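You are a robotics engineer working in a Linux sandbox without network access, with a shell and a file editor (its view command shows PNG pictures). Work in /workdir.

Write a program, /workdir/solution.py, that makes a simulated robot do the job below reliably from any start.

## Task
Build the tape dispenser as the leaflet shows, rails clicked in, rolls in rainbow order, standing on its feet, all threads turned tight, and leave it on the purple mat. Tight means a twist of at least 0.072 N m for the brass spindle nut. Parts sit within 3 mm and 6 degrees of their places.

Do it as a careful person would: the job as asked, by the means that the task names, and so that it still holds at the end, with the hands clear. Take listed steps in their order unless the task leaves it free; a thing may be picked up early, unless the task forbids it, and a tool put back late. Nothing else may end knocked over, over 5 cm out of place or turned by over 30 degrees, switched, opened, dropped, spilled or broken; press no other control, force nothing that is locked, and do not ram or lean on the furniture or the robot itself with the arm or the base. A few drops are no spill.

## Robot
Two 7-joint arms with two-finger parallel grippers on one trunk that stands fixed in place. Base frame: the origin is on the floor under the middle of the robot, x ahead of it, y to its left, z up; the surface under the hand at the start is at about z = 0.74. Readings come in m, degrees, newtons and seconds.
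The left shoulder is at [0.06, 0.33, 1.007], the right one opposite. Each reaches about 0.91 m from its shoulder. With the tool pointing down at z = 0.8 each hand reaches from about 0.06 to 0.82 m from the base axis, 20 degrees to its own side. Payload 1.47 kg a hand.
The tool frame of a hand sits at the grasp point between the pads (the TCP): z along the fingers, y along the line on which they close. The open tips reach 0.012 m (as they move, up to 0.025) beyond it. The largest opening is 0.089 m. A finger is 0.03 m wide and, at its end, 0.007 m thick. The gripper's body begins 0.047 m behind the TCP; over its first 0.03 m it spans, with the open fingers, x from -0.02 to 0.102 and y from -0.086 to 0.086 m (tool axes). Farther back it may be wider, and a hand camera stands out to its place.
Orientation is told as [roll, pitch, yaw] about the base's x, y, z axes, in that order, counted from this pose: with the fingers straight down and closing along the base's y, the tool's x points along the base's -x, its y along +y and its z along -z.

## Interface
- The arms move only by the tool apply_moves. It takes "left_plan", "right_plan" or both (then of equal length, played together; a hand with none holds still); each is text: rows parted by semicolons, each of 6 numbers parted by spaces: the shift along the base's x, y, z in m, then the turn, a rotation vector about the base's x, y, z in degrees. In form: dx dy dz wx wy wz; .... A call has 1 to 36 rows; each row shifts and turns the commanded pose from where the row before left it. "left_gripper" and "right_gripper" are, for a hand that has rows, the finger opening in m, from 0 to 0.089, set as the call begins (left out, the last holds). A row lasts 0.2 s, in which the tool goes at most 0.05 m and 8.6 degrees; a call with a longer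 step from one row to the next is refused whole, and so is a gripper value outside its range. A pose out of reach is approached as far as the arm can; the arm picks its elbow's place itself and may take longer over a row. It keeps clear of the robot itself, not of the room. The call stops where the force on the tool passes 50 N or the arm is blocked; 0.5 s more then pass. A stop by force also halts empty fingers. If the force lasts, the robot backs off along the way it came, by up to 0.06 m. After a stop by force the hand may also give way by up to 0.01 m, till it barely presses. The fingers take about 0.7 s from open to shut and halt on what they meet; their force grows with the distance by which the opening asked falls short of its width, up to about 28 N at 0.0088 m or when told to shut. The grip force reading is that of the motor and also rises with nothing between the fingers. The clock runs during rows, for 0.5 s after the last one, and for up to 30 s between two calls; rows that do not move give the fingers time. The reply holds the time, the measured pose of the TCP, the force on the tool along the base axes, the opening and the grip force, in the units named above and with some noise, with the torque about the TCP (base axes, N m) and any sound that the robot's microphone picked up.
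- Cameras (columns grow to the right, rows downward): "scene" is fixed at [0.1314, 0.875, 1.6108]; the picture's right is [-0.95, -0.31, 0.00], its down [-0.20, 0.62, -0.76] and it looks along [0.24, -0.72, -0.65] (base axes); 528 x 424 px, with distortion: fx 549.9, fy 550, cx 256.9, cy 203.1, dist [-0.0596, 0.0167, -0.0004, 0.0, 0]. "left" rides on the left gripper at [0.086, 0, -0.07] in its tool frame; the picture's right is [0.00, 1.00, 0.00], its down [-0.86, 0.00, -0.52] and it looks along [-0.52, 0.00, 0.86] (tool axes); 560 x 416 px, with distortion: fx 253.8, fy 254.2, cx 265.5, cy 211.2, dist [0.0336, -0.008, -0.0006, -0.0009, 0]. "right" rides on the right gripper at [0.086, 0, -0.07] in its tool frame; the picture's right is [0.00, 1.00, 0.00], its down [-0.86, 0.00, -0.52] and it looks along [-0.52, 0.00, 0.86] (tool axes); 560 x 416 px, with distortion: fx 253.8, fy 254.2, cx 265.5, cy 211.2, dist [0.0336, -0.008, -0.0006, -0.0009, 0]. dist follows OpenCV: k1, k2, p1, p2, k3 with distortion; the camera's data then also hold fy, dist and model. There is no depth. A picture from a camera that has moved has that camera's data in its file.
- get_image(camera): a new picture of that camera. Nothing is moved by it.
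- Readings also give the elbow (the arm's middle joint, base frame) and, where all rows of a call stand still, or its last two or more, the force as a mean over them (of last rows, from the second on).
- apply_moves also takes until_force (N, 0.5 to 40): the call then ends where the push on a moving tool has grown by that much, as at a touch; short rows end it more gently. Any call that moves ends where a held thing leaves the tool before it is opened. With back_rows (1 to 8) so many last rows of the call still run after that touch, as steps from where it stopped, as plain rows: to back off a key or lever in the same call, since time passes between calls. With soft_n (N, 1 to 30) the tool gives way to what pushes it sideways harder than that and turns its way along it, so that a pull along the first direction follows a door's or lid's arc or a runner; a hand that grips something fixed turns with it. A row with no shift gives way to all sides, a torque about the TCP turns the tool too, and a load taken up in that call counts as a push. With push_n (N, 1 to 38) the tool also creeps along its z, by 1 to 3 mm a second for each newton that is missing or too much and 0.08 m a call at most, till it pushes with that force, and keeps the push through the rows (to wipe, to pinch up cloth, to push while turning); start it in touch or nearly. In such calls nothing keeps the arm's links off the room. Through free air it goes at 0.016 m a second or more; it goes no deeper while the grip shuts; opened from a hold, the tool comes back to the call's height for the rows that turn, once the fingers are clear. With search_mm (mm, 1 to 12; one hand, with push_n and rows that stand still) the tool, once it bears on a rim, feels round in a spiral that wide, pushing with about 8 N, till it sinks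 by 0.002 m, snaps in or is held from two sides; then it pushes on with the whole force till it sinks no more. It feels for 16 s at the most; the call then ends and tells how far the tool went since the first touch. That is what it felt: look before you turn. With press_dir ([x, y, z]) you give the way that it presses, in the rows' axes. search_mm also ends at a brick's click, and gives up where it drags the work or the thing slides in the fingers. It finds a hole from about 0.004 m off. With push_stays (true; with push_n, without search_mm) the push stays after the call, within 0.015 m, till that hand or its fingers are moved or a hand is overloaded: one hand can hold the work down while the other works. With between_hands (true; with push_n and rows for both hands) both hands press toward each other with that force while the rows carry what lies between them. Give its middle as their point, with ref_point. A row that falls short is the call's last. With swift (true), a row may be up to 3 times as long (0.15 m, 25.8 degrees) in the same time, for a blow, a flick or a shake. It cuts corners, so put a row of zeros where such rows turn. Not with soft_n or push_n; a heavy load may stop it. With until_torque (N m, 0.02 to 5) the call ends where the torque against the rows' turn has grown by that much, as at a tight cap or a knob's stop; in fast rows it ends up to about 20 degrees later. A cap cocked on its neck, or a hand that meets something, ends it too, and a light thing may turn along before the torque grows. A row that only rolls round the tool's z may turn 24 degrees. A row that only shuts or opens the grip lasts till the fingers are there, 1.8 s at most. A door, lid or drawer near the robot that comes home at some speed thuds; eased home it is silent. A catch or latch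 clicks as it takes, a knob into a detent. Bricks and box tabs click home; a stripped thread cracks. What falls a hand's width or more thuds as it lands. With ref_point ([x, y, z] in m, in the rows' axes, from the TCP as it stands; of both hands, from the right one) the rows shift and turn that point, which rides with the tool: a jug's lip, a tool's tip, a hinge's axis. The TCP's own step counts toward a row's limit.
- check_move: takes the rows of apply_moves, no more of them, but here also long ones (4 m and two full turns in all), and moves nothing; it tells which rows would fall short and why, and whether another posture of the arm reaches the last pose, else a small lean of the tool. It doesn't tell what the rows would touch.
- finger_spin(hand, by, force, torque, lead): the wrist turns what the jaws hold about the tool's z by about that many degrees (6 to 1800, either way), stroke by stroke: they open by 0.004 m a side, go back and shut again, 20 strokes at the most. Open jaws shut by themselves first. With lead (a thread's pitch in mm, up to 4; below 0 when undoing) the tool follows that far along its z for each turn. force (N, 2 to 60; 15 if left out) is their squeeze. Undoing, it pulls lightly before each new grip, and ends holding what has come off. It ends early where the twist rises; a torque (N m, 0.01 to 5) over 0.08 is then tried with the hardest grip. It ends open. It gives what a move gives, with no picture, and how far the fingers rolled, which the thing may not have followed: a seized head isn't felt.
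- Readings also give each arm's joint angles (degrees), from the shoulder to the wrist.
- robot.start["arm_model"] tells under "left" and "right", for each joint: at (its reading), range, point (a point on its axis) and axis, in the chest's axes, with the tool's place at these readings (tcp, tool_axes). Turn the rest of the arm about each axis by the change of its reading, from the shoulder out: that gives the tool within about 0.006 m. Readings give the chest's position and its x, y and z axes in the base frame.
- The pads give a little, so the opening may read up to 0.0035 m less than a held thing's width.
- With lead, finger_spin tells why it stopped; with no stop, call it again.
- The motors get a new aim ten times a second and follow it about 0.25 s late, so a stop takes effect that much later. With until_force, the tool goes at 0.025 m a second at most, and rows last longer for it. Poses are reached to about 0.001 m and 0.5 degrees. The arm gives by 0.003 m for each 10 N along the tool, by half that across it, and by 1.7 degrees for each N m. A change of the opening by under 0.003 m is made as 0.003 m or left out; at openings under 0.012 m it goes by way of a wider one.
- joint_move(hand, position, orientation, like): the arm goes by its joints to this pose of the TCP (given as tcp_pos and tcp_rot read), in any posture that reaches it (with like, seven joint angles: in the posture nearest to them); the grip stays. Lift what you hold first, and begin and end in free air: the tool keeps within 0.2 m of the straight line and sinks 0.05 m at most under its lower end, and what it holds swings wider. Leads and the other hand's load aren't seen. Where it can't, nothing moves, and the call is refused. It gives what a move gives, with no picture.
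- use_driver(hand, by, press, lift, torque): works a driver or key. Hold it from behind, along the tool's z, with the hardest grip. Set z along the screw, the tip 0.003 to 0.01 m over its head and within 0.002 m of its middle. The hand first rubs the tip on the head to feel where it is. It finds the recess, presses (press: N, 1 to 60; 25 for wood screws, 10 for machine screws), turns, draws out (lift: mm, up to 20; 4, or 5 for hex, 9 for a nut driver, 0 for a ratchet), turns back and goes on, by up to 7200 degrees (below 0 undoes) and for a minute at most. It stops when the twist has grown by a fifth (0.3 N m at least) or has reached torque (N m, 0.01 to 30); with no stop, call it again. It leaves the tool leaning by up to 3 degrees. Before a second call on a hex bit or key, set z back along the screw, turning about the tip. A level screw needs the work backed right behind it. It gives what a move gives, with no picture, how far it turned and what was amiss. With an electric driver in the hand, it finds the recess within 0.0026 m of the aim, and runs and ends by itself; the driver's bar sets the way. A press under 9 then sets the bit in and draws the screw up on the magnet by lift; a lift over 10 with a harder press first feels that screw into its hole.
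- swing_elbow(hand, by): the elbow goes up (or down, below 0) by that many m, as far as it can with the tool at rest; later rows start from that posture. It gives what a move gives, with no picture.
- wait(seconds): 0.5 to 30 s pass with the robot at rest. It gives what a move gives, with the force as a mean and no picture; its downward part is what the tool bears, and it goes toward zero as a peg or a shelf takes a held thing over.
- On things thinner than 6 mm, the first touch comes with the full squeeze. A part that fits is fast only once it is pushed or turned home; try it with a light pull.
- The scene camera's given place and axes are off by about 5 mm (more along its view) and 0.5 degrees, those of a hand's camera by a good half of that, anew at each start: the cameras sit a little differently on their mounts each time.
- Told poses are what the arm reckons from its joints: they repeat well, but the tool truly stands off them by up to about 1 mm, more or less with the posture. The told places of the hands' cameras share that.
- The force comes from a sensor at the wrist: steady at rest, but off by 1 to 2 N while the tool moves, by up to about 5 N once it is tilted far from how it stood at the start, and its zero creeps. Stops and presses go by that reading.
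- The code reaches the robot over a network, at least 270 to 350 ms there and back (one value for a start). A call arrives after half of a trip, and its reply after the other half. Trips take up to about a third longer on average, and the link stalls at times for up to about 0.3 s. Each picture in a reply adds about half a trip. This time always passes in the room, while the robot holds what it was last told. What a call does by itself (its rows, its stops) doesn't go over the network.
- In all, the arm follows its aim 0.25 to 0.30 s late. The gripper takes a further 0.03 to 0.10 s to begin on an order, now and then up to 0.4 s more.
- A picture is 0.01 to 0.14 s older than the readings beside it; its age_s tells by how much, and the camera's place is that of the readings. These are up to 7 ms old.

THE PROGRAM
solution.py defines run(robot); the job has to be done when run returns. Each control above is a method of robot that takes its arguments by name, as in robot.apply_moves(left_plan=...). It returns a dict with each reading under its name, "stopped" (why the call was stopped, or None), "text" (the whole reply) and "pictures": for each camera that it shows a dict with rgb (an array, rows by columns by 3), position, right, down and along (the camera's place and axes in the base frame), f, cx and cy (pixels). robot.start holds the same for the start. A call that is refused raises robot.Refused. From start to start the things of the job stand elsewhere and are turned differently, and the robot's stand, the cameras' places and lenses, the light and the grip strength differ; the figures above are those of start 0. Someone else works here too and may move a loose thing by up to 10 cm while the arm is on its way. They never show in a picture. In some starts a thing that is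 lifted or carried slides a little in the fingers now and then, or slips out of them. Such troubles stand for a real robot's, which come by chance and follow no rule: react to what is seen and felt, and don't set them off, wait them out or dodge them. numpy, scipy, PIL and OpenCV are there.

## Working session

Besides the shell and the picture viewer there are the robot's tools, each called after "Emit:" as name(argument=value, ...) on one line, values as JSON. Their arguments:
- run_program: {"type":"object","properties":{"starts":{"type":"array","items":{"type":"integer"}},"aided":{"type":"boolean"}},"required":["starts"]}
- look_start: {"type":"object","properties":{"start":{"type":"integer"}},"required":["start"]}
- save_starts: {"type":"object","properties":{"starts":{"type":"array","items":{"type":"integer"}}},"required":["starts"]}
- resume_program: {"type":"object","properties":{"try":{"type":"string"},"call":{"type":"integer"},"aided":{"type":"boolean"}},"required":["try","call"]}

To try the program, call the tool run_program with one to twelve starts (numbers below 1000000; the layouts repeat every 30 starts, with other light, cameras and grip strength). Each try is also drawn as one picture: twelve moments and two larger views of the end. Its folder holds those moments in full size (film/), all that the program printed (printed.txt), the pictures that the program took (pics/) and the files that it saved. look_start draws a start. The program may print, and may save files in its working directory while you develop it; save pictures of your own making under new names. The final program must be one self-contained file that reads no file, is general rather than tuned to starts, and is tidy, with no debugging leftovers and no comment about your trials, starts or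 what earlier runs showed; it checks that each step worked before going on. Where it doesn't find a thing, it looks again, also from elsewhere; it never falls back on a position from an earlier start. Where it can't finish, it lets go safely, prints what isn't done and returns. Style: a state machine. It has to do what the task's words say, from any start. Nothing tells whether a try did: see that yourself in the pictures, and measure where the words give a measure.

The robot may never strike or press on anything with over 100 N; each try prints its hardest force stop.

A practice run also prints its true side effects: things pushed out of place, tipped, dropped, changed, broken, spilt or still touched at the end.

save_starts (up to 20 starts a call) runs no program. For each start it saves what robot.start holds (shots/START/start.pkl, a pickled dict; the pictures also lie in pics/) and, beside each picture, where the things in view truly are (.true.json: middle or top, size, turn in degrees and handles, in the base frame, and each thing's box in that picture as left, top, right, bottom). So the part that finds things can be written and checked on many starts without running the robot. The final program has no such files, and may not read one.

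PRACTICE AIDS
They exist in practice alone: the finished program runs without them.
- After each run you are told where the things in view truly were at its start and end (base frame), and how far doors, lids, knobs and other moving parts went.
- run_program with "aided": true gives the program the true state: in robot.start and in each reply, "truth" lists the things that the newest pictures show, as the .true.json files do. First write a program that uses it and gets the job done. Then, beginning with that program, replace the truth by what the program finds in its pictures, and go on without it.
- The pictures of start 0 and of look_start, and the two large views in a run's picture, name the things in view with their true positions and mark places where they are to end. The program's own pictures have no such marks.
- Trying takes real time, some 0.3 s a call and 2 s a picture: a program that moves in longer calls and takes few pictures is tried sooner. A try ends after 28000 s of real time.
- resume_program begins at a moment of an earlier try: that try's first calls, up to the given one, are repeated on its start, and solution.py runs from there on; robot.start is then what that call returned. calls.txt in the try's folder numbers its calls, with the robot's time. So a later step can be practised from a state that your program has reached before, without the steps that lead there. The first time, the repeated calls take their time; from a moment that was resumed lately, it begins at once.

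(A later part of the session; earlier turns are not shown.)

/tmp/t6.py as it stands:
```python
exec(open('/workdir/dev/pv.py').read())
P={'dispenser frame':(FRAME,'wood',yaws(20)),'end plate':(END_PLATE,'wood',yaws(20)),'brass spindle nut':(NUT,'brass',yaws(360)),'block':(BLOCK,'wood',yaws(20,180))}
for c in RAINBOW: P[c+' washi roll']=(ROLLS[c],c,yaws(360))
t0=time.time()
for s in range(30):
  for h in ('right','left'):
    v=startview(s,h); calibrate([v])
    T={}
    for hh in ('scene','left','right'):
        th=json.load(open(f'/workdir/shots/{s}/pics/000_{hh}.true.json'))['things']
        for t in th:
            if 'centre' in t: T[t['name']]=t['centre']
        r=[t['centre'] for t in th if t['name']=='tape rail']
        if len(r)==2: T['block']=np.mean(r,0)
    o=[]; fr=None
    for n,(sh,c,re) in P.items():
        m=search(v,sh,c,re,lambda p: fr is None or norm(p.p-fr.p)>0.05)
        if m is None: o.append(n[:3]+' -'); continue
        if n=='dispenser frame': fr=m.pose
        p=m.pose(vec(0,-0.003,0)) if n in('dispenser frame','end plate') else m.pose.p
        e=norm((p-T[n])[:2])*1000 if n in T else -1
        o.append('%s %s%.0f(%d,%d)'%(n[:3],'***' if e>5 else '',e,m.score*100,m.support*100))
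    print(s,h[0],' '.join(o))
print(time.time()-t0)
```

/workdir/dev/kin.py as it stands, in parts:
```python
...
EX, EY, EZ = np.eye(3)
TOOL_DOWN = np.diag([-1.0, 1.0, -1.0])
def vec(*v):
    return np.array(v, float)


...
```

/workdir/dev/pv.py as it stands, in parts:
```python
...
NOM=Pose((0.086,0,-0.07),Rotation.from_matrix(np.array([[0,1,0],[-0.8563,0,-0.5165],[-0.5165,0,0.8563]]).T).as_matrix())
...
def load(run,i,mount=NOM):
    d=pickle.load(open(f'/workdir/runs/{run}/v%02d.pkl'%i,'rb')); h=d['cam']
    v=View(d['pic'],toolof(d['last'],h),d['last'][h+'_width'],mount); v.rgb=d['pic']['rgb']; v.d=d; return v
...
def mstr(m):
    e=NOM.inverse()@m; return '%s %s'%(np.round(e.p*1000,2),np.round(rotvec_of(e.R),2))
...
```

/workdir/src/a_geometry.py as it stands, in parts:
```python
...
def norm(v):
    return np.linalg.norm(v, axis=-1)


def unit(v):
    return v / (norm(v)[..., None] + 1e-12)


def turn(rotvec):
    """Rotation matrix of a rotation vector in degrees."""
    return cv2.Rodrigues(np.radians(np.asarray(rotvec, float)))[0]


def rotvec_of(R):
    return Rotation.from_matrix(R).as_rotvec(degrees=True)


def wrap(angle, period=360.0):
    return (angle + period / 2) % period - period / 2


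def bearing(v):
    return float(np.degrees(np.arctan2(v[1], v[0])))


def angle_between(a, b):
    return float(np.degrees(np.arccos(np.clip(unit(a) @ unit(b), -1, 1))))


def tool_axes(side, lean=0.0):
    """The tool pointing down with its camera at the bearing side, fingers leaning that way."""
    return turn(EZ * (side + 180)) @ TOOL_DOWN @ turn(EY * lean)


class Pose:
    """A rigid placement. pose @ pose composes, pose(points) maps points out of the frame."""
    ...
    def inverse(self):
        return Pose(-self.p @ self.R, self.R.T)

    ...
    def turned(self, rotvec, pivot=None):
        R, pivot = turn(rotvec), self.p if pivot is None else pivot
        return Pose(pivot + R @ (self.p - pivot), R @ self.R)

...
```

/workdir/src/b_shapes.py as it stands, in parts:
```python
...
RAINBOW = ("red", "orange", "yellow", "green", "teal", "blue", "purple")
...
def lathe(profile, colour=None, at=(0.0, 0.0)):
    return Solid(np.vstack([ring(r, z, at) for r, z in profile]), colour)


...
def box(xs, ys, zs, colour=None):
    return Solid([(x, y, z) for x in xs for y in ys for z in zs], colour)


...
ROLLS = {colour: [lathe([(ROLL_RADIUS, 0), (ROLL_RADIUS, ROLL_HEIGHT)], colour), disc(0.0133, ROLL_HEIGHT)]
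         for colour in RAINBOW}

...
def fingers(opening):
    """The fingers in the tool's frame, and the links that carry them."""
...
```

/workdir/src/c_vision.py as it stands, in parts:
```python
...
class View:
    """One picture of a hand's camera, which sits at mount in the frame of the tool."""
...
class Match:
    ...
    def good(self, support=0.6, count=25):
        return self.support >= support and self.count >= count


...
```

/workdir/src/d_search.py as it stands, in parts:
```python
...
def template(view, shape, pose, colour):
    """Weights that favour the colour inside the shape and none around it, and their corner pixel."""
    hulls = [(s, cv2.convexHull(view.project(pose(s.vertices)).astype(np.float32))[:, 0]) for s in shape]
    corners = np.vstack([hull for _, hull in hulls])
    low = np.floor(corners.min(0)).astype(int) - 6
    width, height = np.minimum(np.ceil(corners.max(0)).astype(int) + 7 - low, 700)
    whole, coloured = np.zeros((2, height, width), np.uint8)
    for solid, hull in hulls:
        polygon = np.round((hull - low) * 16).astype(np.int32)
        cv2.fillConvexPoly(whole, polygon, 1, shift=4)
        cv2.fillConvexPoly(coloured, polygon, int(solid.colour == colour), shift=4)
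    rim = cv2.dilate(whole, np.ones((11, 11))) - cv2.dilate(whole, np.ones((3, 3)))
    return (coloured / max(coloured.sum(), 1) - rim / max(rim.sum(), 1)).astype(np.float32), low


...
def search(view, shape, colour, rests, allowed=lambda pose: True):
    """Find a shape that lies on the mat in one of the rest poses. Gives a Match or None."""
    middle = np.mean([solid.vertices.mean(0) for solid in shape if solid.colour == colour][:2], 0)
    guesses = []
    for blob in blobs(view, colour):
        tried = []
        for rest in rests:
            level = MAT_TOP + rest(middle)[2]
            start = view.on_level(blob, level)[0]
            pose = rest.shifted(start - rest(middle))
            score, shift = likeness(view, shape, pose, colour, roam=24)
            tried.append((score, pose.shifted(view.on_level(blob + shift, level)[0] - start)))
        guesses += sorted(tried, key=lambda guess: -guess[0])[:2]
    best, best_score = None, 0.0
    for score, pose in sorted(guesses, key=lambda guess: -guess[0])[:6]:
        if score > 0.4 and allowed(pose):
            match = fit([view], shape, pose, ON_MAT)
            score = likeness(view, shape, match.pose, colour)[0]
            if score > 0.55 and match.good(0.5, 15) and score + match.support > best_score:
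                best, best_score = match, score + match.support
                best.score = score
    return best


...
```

```bash
cd /workdir && python - <<'E'
s=open('/workdir/src/d_search.py').read()
s=s.replace('''    rim = cv2.dilate(whole, np.ones((11, 11)))''','''    coloured = cv2.erode(coloured, np.ones((3, 3)))
    rim = cv2.dilate(whole, np.ones((11, 11)))''')
s=s.replace("score > 0.55 and match.good(0.5, 15)","score > 0.65 and match.good(0.6, 15)")
open('/workdir/src/d_search.py','w').write(s)
E
python /tmp/t6.py | sed 's/ [0-9](/(/g' | cut -c1-170 | awk 'NR%3==0 || /\*\*\*/'
```

```text
0 l dis - end ***185(74,85) bra - blo - red(99,77) ora(96,96) yel(100,100) gre(80,89) tea(97,94) blu(100,94) pur(100,83)
1 r dis(95,96) end(96,99) bra(94,100) blo(92,94) red(100,92) ora(74,98) yel - gre(80,89) tea(97,90) blu - pur -
1 l dis - end ***188(73,83) bra - blo - red(99,80) ora(98,93) yel(100,90) gre(78,90) tea(97,95) blu(100,90) pur(99,89)
2 l dis(91,98) end - bra - blo - red(95,90) ora(89,92) yel(95,93) gre(79,90) tea(92,84) blu(100,88) pur(100,84)
4 r dis(96,95) end(97,100) bra(95,100) blo(91,91) red(100,91) ora(94,83) yel - gre(83,86) tea(97,90) blu - pur -
5 l dis(90,98) end - bra - blo - red(95,93) ora(88,96) yel(95,91) gre(76,90) tea(92,90) blu(100,94) pur(100,96)
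7 r dis(94,96) end(91,99) bra(90,100) blo(89,95) red(98,81) ora(86,89) yel(89,98) gre(75,81) tea(94,82) blu - pur(100,81)
8 r dis - end(91,99) bra(89,100) blo(79,96) red(99,92) ora ***5(91,83) yel - gre(68,85) tea ***5(93,91) blu - pur -
8 l dis - end(76,100) bra - blo(65,93) red(98,93) ora(89,92) yel(88,100) gre(72,96) tea(93,83) blu(100,96) pur(100,81)
10 r dis(95,97) end(96,98) bra(96,85) blo(91,90) red(98,82) ora(92,95) yel(85,91) gre(76,81) tea(93,86) blu - pur -
11 l dis(91,98) end - bra - blo - red(98,90) ora(91,96) yel(90,98) gre(67,100) tea(97,89) blu(100,95) pur(100,92)
13 r dis(72,100) end(93,100) bra(96,100) blo(70,97) red(99,96) ora(94,89) yel - gre(76,94) tea(97,98) blu - pur -
13 l dis ***11(76,68) end - bra - blo - red(95,85) ora(82,85) yel(85,94) gre - tea(90,84) blu(100,88) pur(100,76)
14 l dis(91,96) end - bra - blo - red(98,84) ora(90,90) yel(92,94) gre(76,85) tea(94,85) blu(100,89) pur(100,82)
16 r dis(93,99) end(94,98) bra(89,100) blo(82,93) red(100,95) ora(97,88) yel(96,91) gre(95,92) tea(100,95) blu - pur(93,97)
17 l dis(92,98) end - bra - blo - red(97,88) ora(90,89) yel(93,95) gre(79,86) tea(95,91) blu(100,88) pur(100,90)
18 r dis(92,98) end(90,100) bra(89,100) blo ***5(67,92) red(99,88) ora(90,86) yel(91,97) gre - tea(88,83) blu(81,94) pur(100,87)
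19 r dis(96,97) end(93,100) bra(90,100) blo(90,93) red(99,87) ora(94,93) yel(92,96) gre(84,90) tea(97,86) blu(73,96) pur(100,94)
20 l dis(77,98) end - bra - blo - red(96,92) ora(91,97) yel(95,93) gre(75,91) tea(94,88) blu(99,88) pur(100,92)
22 r dis(93,96) end(92,99) bra(90,100) blo - red(98,91) ora(89,94) yel(91,98) gre(69,85) tea - blu(100,97) pur(100,91)
23 l dis - end - bra - blo - red(98,77) ora(92,80) yel(97,81) gre(69,77) tea(94,82) blu(100,65) pur(100,80)
25 r dis(94,96) end(91,99) bra(90,100) blo(82,91) red(100,88) ora(93,90) yel(90,96) gre(76,86) tea(96,85) blu(98,93) pur(100,86)
26 r dis(94,97) end(93,100) bra(93,96) blo(91,93) red(100,90) ora(93,83) yel(94,93) gre(78,92) tea(98,87) blu - pur ***5(76,88)
26 l dis(90,96) end - bra - blo - red(98,86) ora(94,94) yel(96,92) gre(75,89) tea(96,84) blu(100,91) pur(100,90)
27 l dis(93,95) end - bra ***238(65,60) blo - red(99,85) ora(85,92) yel(93,96) gre(72,84) tea(97,83) blu(100,93) pur(100,89)
28 r dis(95,96) end(95,85) bra(93,69) blo(97,94) red - ora - yel - gre - tea - blu - pur -
29 l dis - end(83,100) bra - blo - red(95,92) ora(84,100) yel(81,98) gre - tea(91,87) blu(100,92) pur(100,85)
```

```bash
cd /workdir && ls runs/006_start0/pics | head -20; cat runs/006_start0/pics/$(ls runs/006_start0/pics | grep json | sed -n 5p); echo; head -20 runs/006_start0/calls.txt | cut -c1-200; df -h . | tail -1; python - <<'E'
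import pickle
d=pickle.load(open('/workdir/runs/006_start0/v04.pkl','rb'))
print(d['last']['text']); print({k:v for k,v in d['pic'].items() if k!='rgb'}); print(d['other'].keys())
d=pickle.load(open('/workdir/shots/0/start.pkl','rb')); print(d.keys())
E
cut -c1-260 runs/006_start0/printed.txt | sed -n 8,24p
```

```text
000_left.json
000_left.png
000_right.json
000_right.png
000_scene.json
000_scene.png
005_right.json
005_right.png
007_right.json
007_right.png
011_right.json
011_right.png
016_right.json
016_right.png
020_right.json
020_right.png
028_right.json
028_right.png
033_right.json
033_right.png
{"position": [0.5965, -0.3945, 0.937], "right": [-0.0016, -1.0, 0.0012], "down": [-0.853, 0.002, 0.522], "along": [-0.522, -0.0002, -0.853], "f": 253.8, "cx": 265.5, "cy": 211.2, "fy": 254.2, "dist": [0.0336, -0.008, -0.0006, -0.0009, 0], "model": "radial", "age_s": 0.114}
1 3.5 s joint_move
2 7.2 s joint_move
3 8.9 s apply_moves
4 9.2 s get_image
5 11.8 s apply_moves
6 12.2 s get_image
7 14.0 s apply_moves
8 16.0 s apply_moves
9 16.4 s get_image
10 18.2 s apply_moves
11 19.5 s apply_moves
12 21.1 s apply_moves
13 21.5 s get_image
14 23.9 s apply_moves
15 25.4 s apply_moves
16 25.7 s get_image
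17 27.6 s apply_moves
18 29.0 s apply_moves
19 30.7 s apply_moves
20 32.2 s apply_moves
/dev/vda        252G  1.6G   80G   2% /
time: 25.4
left_tcp_pos: [0.2997, 0.42, 1.0001]
left_tcp_rot: [0.0, 0.1, -180.0]
left_wrist_force: [-0.2, 0.2, -0.4]
left_mean force: [-0.15, 0.19, -0.16]
left_torque: [-0.03, -0.04, 0.0]
left_width: 0.0888
left_grip_force: 0.0
left_joint angles: [-20.4, -45.3, -0.1, 148.7, -0.1, 76.5, -20.5]
left_elbow: [-0.1009, 0.27, 1.2502]
right_tcp_pos: [0.4643, -0.1902, 0.8687]
right_tcp_rot: [-0.2, -0.1, 155.1]
right_wrist_force: [0.2, 0.2, 0.5]
right_mean force: [-0.03, 0.07, 0.53]
right_torque: [-0.05, 0.04, -0.01]
right_width: 0.012
right_grip_force: 27.6
right_joint angles: [3.0, 0.1, 16.0, 134.4, 0.3, 45.5, 43.7]
right_elbow: [0.11, -0.3128, 1.3003]
right joints allow a turn about the tool's z of: [130.0, -210.0]
chest position: [0.0001, -0.0, 1.0071]
chest axes: [[1.0, 0.0, 0.0], [0.0, 1.0, 0.0], [0.0, 0.0, 1.0]]
{'position': array([ 0.5429, -0.2272,  0.9383]), 'right': array([-0.4226, -0.9063, -0.0014]), 'down': array([-0.7746,  0.3603,  0.5198]), 'along': array([-0.4706,  0.2208, -0.8542]), 'f': 253.8, 'cx': 265.5, 'cy': 211.2, 'fy': 254.2, 'dist': array([ 0.0336, -0.008 , -0.0006, -0.0009,  0.    ]), 'model': 'radial', 'age_s': 0.101}
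dict_keys(['stopped', 'text', 'taken', 'truth'])
dict_keys(['stopped', 'text', 'time', 'left_tcp_pos', 'left_tcp_rot', 'left_wrist_force', 'left_torque', 'left_width', 'left_grip_force', 'left_joint angles', 'left_elbow', 'right_tcp_pos', 'right_tcp_rot', 'right_wrist_force', 'right_torque', 'right_width', 'right_grip_force', 'right_joint angles', 'right_elbow', 'chest position', 'chest axes', 'pictures', 'arm_model'])
pic v01
go [ 0.5103 -0.3949  0.877 ] right [0.5104, -0.3951, 0.8771] [0.0, -0.2, 180.0] F [0.0, 0.6, -0.5] T [-0.04, 0.01, -0.01] w 0.012 27.7 None t 14.0 []
go [ 0.5103 -0.3949  0.942 ] right [0.5102, -0.395, 0.9417] [0.0, -0.2, 180.0] F [0.0, 0.0, -0.2] T [-0.01, 0.0, 0.0] w 0.012 28.1 None t 16.0 []
pic v02
go [ 0.4647 -0.2497  0.942 ] right [0.4643, -0.2503, 0.9421] [0.1, 0.1, 154.9] F [0.2, 0.0, -0.4] T [-0.02, 0.02, 0.01] w 0.012 28.2 None t 18.2 []
go [ 0.4647 -0.1897  0.942 ] right [0.4651, -0.189, 0.9424] [-0.1, 0.0, 155.1] F [-0.2, 0.3, -0.2] T [-0.04, -0.03, 0.01] w 0.012 28.3 None t 19.5 []
go [ 0.4647 -0.1897  0.88  ] right [0.4641, -0.19, 0.8798] [-0.2, -0.1, 155.1] F [-0.1, 0.0, -0.1] T [-0.02, -0.01, 0.0] w 0.012 28.3 None t 21.1 []
pic v03
rows right [0.4643, -0.1903, 0.8687] [-0.2, -0.1, 155.1] F [0.1, 0.1, 0.7] T [-0.04, 0.01, -0.01] w 0.012 28.1 stopped in row 7 (right hand): the force on the tool changed by as much as was asked; the commanded pose now lies on the row's line, as far along as 
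rows right [0.4643, -0.1902, 0.8687] [-0.2, -0.1, 155.1] F [0.2, 0.2, 0.5] T [-0.05, 0.04, -0.01] w 0.012 27.6 None t 25.4 []
pic v04
rows right [0.4655, -0.1901, 0.8685] [-0.2, -0.1, 155.1] F [-0.1, 0.4, 0.8] T [-0.06, -0.04, 0.0] w 0.012 27.9 stopped in row 4 (right hand): the force on the tool changed by as much as was asked; the commanded pose now lies on the row's line, as far along as 
rows right [0.4645, -0.1906, 0.8687] [-0.2, 0.0, 155.1] F [0.4, 0.0, 0.1] T [-0.02, -0.04, 0.0] w 0.012 28.0 None t 29.0 []
rows right [0.4646, -0.1906, 0.8686] [-0.2, -0.1, 155.1] F [-0.2, 0.0, 1.0] T [-0.02, -0.01, 0.0] w 0.012 27.9 stopped in row 4 (right hand): the force on the tool changed by as much as was asked; the commanded pose now lies on the row's line, as far along as 
rows right [0.4647, -0.1906, 0.8686] [-0.2, -0.1, 155.1] F [-0.2, -0.2, 0.7] T [0.02, -0.02, 0.0] w 0.012 27.7 None t 32.2 []
rows right [0.4655, -0.1903, 0.8687] [-0.1, -0.1, 155.1] F [-0.3, -0.3, 1.0] T [-0.01, 0.01, 0.01] w 0.012 27.5 stopped in row 4 (right hand): the force on the tool changed by as much as was asked; the commanded pose now lies on the row's line, as far along as
rows right [0.4645, -0.1905, 0.8687] [-0.2, -0.1, 155.1] F [0.3, -0.2, -0.2] T [0.04, -0.03, 0.0] w 0.012 27.5 None t 35.3 []
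```

```bash
cd /workdir && cat > src/e_arm.py <<'E'
# --------------------------------------------------------------------------------- arms

CAMERA_MOUNT = Pose((0.086, 0, -0.07), turn(EY * -31.1) @ turn(EZ * 90))


class Setback(Exception):
    """A step did not work and has to be tried again."""


class Kinematics:
    """One arm's chain of joints, from the model that the robot tells."""

    def __init__(self, model, chest):
        self.at, self.limits = np.array(model["at"]), np.array(model["range"])
        self.points, self.axes = chest(model["point"]), unit(np.array(model["axis"])) @ chest.R.T
        self.tool = chest @ Pose(model["tcp"], Rotation.from_matrix(np.array(model["tool_axes"]).T).as_matrix())
        self.shoulder = self.points[0]
        self.sense = np.sign(self.axes[0, 2])

    def forward(self, angles):
        link, points, axes = Pose(), [], []
        for axis, point, change in zip(self.axes, self.points, angles - self.at):
            points.append(link(point))
            axes.append(link.R @ axis)
            link = link @ Pose().turned(axis * change, point)
        return link @ self.tool, np.array(points), np.array(axes)

    def heading(self, pose):
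        return bearing(pose.p - self.shoulder)

    def solve(self, pose):
        """Joint angles for a pose with the elbow straight up, or None where that is not easy to reach."""
        angles, free = vec(self.sense * self.heading(pose), 10, 0, 120, 0, 50, 0), [0, 1, 3, 4, 5, 6]
        for _ in range(40):
            tool, points, axes = self.forward(angles)
            error = np.r_[pose.p - tool.p, 0.3 * np.radians(rotvec_of(pose.R @ tool.R.T))]
            if norm(error) < 5e-4:
                angles[6] = wrap(angles[6])
                inside = (angles > self.limits[:, 0] + 12) & (angles < self.limits[:, 1] - 12)
                return angles if inside.all() and angles[3] > 48 and abs(angles[6]) < 150 else None
            J = np.hstack([np.cross(axes, tool.p - points), 0.3 * axes])[free].T
            step = np.degrees(np.linalg.solve(J.T @ J + 1e-4 * np.eye(6), J.T @ error))
            angles[free] += step * min(1.0, 30 / np.abs(step).max())
        return None


class Link:
    """The line to the robot. It keeps the latest readings and the sounds heard."""

    def __init__(self, robot):
        self.robot, self.readings, self.sounds = robot, robot.start, ""

    def call(self, control, **arguments):
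        try:
            self.readings = getattr(self.robot, control)(**arguments)
        except self.robot.Refused as refusal:
            raise Setback(f"the robot refused a move: {refusal}")
        self.sounds += " ".join(line for line in self.readings["text"].splitlines() if line.startswith("heard"))
        return self.readings["stopped"]


class Arm:
    def __init__(self, link, hand):
        self.link, self.hand, start = link, hand, link.robot.start
        chest = Pose(start["chest position"], np.array(start["chest axes"]).T)
        self.kinematics = Kinematics(start["arm_model"][hand], chest)
        self.rest = Pose(self.kinematics.shoulder * (1, 1.3, 0) + (0.24, 0, 1.0), tool_axes(0))
        self.mount = CAMERA_MOUNT
        self.load = self.grip = None

    def reading(self, name):
        return np.array(self.link.readings[f"{self.hand}_{name}"])

    @property
    def pose(self):
        return Pose(self.reading("tcp_pos"),
                    Rotation.from_euler("xyz", self.reading("tcp_rot"), degrees=True).as_matrix() @ TOOL_DOWN)

    @property
    def width(self):
        return float(self.reading("width"))

    def reaches(self, *poses):
        return all(self.kinematics.solve(pose) is not None for pose in poses)

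    def distance(self, point):
        return norm((point - self.kinematics.shoulder)[:2])

    def view(self, picture):
        return View(picture, self.pose, self.width, self.mount)

    def look(self):
        return self.view(self.link.robot.get_image(camera=self.hand)["pictures"][self.hand])

    def play(self, rows, opening=None, **options):
        """Run rows of shifts and turns. Gives why they were stopped, or None."""
        if opening is not None:
            options[f"{self.hand}_gripper"] = float(opening)
        for first in range(0, len(rows), 36):
            plan = ";".join(" ".join(f"{value:.6f}" for value in row) for row in rows[first:first + 36])
            stopped = self.link.call("apply_moves", **{f"{self.hand}_plan": plan}, **options)
            if stopped:
                return stopped
        return None

    def go(self, *poses, step=0.03, opening=None, still=1, **options):
        """Go straight through the poses, by at most step in a row."""
        rows, last = [], self.pose
        for pose in poses:
            shift, rotation = pose.p - last.p, rotvec_of(pose.R @ last.R.T)
            count = int(max(1, np.ceil(norm(shift) / step - 1e-6), np.ceil(norm(rotation) / 8.3)))
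            rows += [np.r_[shift, rotation] / count] * count
            last = pose
        return self.play(rows + [np.zeros(6)] * still, opening, **options)

    def feel(self, pose, force, step=0.002):
        """Go slowly to the pose. Tells whether the tool met something on the way."""
        return self.go(pose, step=step, still=0, until_force=force) is not None

    def aim(self, pose, point, tolerance=0.0005):
        """Bring a point that rides with the tool closely to where this pose puts it."""
        self.go(pose, step=0.015, still=2)
        for _ in range(3):
            miss = pose(point) - self.pose(point)
            if norm(miss[:2]) < tolerance:
                return
            self.play([np.r_[miss[:2], np.zeros(4)], np.zeros(6), np.zeros(6)])

    def set_jaws(self, opening):
        self.play([np.zeros(6)] * 4, opening)

    def jump(self, pose):
        """Go by the joints, which also brings the elbow up."""
        angles = Rotation.from_matrix(pose.R @ TOOL_DOWN).as_euler("xyz", degrees=True)
        self.link.call("joint_move", hand=self.hand, position=pose.p.tolist(), orientation=angles.tolist(),
                       like=self.kinematics.solve(pose).tolist())

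    def line(self, goal, step):
        """Poses from here to the goal, rolling the way that keeps the wrist within its range."""
        start, angles = self.pose, self.kinematics.solve(goal)
        swing = unit(np.cross(start.axis, goal.axis)) * angle_between(start.axis, goal.axis)
        roll = rotvec_of((turn(swing) @ start.R).T @ goal.R)[2]
        if angles is not None:
            expected = (self.kinematics.sense * (angles[6] - self.reading("joint angles")[6])
                        - self.kinematics.heading(goal) + self.kinematics.heading(start))
            roll = expected + wrap(roll - expected)
        count = int(max(1, np.ceil(norm(goal.p - start.p) / step), np.ceil(np.hypot(roll, norm(swing)) / 8)))
        return [Pose(start.p + (goal.p - start.p) * t, turn(swing * t) @ start.R @ turn(EZ * roll * t))
                for t in np.linspace(0, 1, count + 1)]
E
cat >> src/b_shapes.py <<'E'

BODY = [box((-0.038, 0.038), (-0.086, 0.086), (-0.15, -0.060)), box((-0.020, 0.102), (-0.045, 0.045), (-0.11, -0.047)),
        lathe([(0.055, -0.30), (0.055, -0.15)])]


def gripper(opening):
    return sum(fingers(opening), BODY)


def cloud(shape, spacing=0.005):
    """Points along the edges of a shape's pieces, for telling how near it comes to the hand."""
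    points = []
    for solid in shape:
        if not solid.flat:
            for triangle in solid.vertices[ConvexHull(solid.vertices).simplices]:
                for a, b in zip(triangle, np.roll(triangle, 1, 0)):
                    points.append(np.linspace(a, b, 2 + int(norm(b - a) / spacing)))
    points = np.vstack(points)
    return points[np.unique(np.round(points / spacing), axis=0, return_index=True)[1]]


def clearance(solids, pose, points):
    """The least distance from the solids, placed at the pose, to the points (0.1 at most)."""
    local, least = pose.inverse()(points), 0.1
    for solid in solids:
        if not solid.flat:
            near = local[((local > solid.vertices.min(0) - least) & (local < solid.vertices.max(0) + least)).all(1)]
            if len(near):
                least = min(least, (near @ solid.planes[:, :3].T + solid.planes[:, 3]).max(1).min())
    return least


def lowest(solids, pose):
    return min(pose(solid.vertices)[:, 2].min() for solid in solids)
E
python - <<'E'
s=open('/workdir/src/b_shapes.py').read()
s=s.replace("for colour in RAINBOW}","for colour in RAINBOW + (\"dark\",)}")
open('/workdir/src/b_shapes.py','w').write(s)
s=open('/workdir/dev/pv.py').read()
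s=s.replace("[a-d]_*","[a-z]_*")
open('/workdir/dev/pv.py','w').write(s)
E
cat > /tmp/t7.py <<'E'
exec(open('/workdir/dev/pv.py').read())
print(NOM.R,CAMERA_MOUNT.R,mstr(CAMERA_MOUNT))
d=pickle.load(open('/workdir/shots/0/start.pkl','rb'))
class R: start=d
L=Link(R); A={h:Arm(L,h) for h in ('left','right')}
for h,a in A.items():
    print(h,a.kinematics.sense,a.kinematics.solve(a.rest),a.rest.p)
    for x in (0.6,0.7,0.72,0.74,0.76,0.8):
        print(x,[None if q is None else np.round(q) for q in [a.kinematics.solve(Pose((x,a.kinematics.shoulder[1],z),tool_axes(0,l))) for z,l in ((0.78,0),(0.95,0),(0.78,20))]])
a=A['left']
for fx,fy in ((0.43,0),(0.43,-0.2),(0.6,0),(0.55,-0.1),(0.3,0)):
    print(fx,fy)
    for l in (80,60,40,20,0,-10):
        q=a.kinematics.solve(Pose((fx,fy-0.01-0.07*(80-l)/90,0.825-0.05*(80-l)/90),tool_axes(-90,l))); print('  ',l,None if q is None else np.round(q), None if q is None else a.kinematics.forward(q)[1][[3,5,6]].ravel())
E
python /tmp/t7.py
```

```text
[[ 0.     -0.8563 -0.5165]
 [ 1.      0.      0.    ]
 [ 0.     -0.5165  0.8563]] [[ 0.     -0.8563 -0.5165]
 [ 1.      0.      0.    ]
 [ 0.     -0.5165  0.8563]] [0. 0. 0.] [-0. -0. -0.]
left -1.0 [-22.4241 -44.5136   0.     148.2691   0.0083  76.2381 -22.4441] [0.3   0.429 1.   ]
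0.6 [array([  0.,  28.,   0., 112.,   0.,  40.,  -0.]), array([  0.,  14.,   0., 102.,   0.,  64.,  -0.]), array([  0.,  23.,   0., 131.,   0.,   7.,  -0.])]
0.7 [array([ 0., 45.,  0., 82.,  0., 52., -0.]), array([ 0., 36.,  0., 70.,  0., 74., -0.]), array([  0.,  36.,   0., 107.,   0.,  17.,  -0.])]
0.72 [array([ 0., 50.,  0., 75.,  0., 56., -0.]), array([ 0., 41.,  0., 61.,  0., 78., -0.]), array([  0.,  39.,   0., 101.,   0.,  20.,  -0.])]
0.74 [array([ 0., 55.,  0., 66.,  0., 60., -0.]), array([ 0., 49.,  0., 49.,  0., 83., -0.]), array([ 0., 42.,  0., 95.,  0., 22., -0.])]
0.76 [array([ 0., 61.,  0., 55.,  0., 64., -0.]), None, array([ 0., 46.,  0., 89.,  0., 25., -0.])]
0.8 [None, None, array([ 0., 54.,  0., 75.,  0., 32., -0.])]
right 1.0 [-22.4258 -44.4873   0.     148.2684   0.0038  76.2061 -22.4002] [ 0.3002 -0.429   1.    ]
0.6 [array([ -0.,  28.,   0., 112.,  -0.,  40.,   0.]), array([ -0.,  14.,   0., 102.,  -0.,  64.,   0.]), array([ -0.,  23.,   0., 131.,  -0.,   7.,   0.])]
0.7 [array([-0., 45.,  0., 82., -0., 52.,  0.]), array([-0., 36.,  0., 70., -0., 74.,  0.]), array([ -0.,  36.,   0., 107.,  -0.,  17.,   0.])]
0.72 [array([-0., 50.,  0., 75., -0., 56.,  0.]), array([-0., 41.,  0., 61., -0., 78.,  0.]), array([ -0.,  39.,   0., 101.,  -0.,  20.,   0.])]
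0.74 [array([-0., 55.,  0., 66., -0., 59.,  0.]), array([-0., 48.,  0., 49., -0., 83.,  0.]), array([-0., 42.,  0., 95., -0., 22.,  0.])]
0.76 [array([-0., 61.,  0., 55., -0., 64.,  0.]), None, array([-0., 46.,  0., 89., -0., 25.,  0.])]
0.8 [None, None, array([-0., 54.,  0., 75., -0., 32.,  0.])]
0.43 0
   80 None None
   60 [  28.   20.    0.  133.  100.   51. -149.] [0.1927 0.26   1.2642 0.3909 0.1557 0.9938 0.43   0.1042 0.8887]
   40 [  39.   19.    0.  129.   82.   30. -125.] [0.1729 0.2398 1.2673 0.3672 0.0846 1.0195 0.43   0.0552 0.9175]
   20 [ 44.  22.   0. 124.  37.  24. -78.] [ 0.1727  0.2202  1.2597  0.3554  0.0423  1.0183  0.43   -0.0051  0.9324]
   0 [ 47.  29.   0. 110.   0.  41. -43.] [ 0.1878  0.1911  1.2372  0.3785 -0.0161  1.0274  0.43   -0.0721  0.9304]
   -10 [ 50.  35.   0. 100.  -8.  53. -35.] [ 0.1961  0.1671  1.2157  0.3868 -0.0611  1.029   0.43   -0.1059  0.9225]
0.43 -0.2
   80 None None
   60 [  49.   37.    0.  105.  111.   37. -139.] [ 0.2023  0.165   1.2098  0.3794 -0.0401  0.9865  0.4298 -0.0956  0.8886]
   40 [ 55.  39.   0.  99.  71.  23. -98.] [ 0.1898  0.1447  1.2005  0.3547 -0.0906  0.9988  0.43   -0.1448  0.9175]
   20 [ 56.  45.   0.  86.  21.  33. -50.] [ 0.1981  0.1277  1.1762  0.3717 -0.1262  1.0069  0.43   -0.2054  0.9324]
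   0 [ 58.  63.   0.  50.   0.  67. -32.] [ 0.2093  0.0869  1.0918  0.3901 -0.2071  1.0274  0.4299 -0.272   0.9303]
   -10 None None
0.6 0
   80 [  12.   47.    0.   98.   94.   75. -145.] [0.3047 0.2769 1.1679 0.5564 0.2223 0.9292 0.6    0.1376 0.8509]
   60 [  19.   41.    0.   99.   83.   56. -132.] [0.2792 0.2541 1.1936 0.5438 0.1626 0.9817 0.6    0.1042 0.8887]
   40 [  26.   40.    0.   96.   60.   42. -110.] [0.264  0.229  1.1988 0.5283 0.0982 1.0082 0.6    0.0552 0.9175]
   20 [ 32.  43.   0.  88.  26.  41. -77.] [ 0.2629  0.2052  1.1855  0.5258  0.0436  1.0179  0.6    -0.0054  0.9324]
   0 [ 37.  53.   0.  69.   0.  58. -53.] [ 0.2728  0.1715  1.142   0.539  -0.0267  1.0274  0.6    -0.0721  0.9304]
   -10 [ 40.  63.   0.  51.  -8.  73. -47.] [ 0.2788  0.1482  1.0945  0.5439 -0.072   1.0271  0.5999 -0.1059  0.9225]
0.55 -0.1
   80 [  25.   45.    0.  102.  106.   68. -148.] [0.2817 0.2273 1.1771 0.5094 0.1219 0.9315 0.5498 0.0375 0.8511]
   60 [  32.   41.    0.  100.   92.   48. -132.] [0.2564 0.2089 1.1951 0.4937 0.0627 0.9817 0.55   0.0043 0.8888]
   40 [  38.   41.    0.   94.   63.   35. -103.] [ 0.2432  0.1866  1.1927  0.4759  0.0046  1.0028  0.55   -0.0448  0.9175]
   20 [ 42.  46.   0.  83.  24.  39. -66.] [ 0.246   0.1653  1.171   0.4808 -0.0425  1.0128  0.55   -0.1053  0.9324]
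   0 [ 46.  61.   0.  54.   0.  65. -44.] [ 0.2571  0.128   1.1016  0.4968 -0.1176  1.0274  0.55   -0.1721  0.9304]
   -10 None None
0.3 0
   80 None None
   60 None None
   40 [  54.    6.    0.  145.  104.   23. -135.] [0.1104 0.2613 1.2923 0.2461 0.0765 1.0264 0.3001 0.0553 0.9175]
   20 [ 60.  10.   0. 143.  46.  14. -75.] [ 0.1124  0.2409  1.2862  0.2265  0.0472  1.0165  0.2999 -0.005   0.9322]
   0 [ 59.  18.   0. 129.   0.  33. -31.] [ 0.1311  0.2108  1.2704  0.261  -0.0066  1.0271  0.2999 -0.072   0.93  ]
   -10 [ 61.  24.   0. 118.  -7.  47. -24.] [ 0.1398  0.1836  1.2537  0.2695 -0.0542  1.0302  0.3    -0.1059  0.9225]
```

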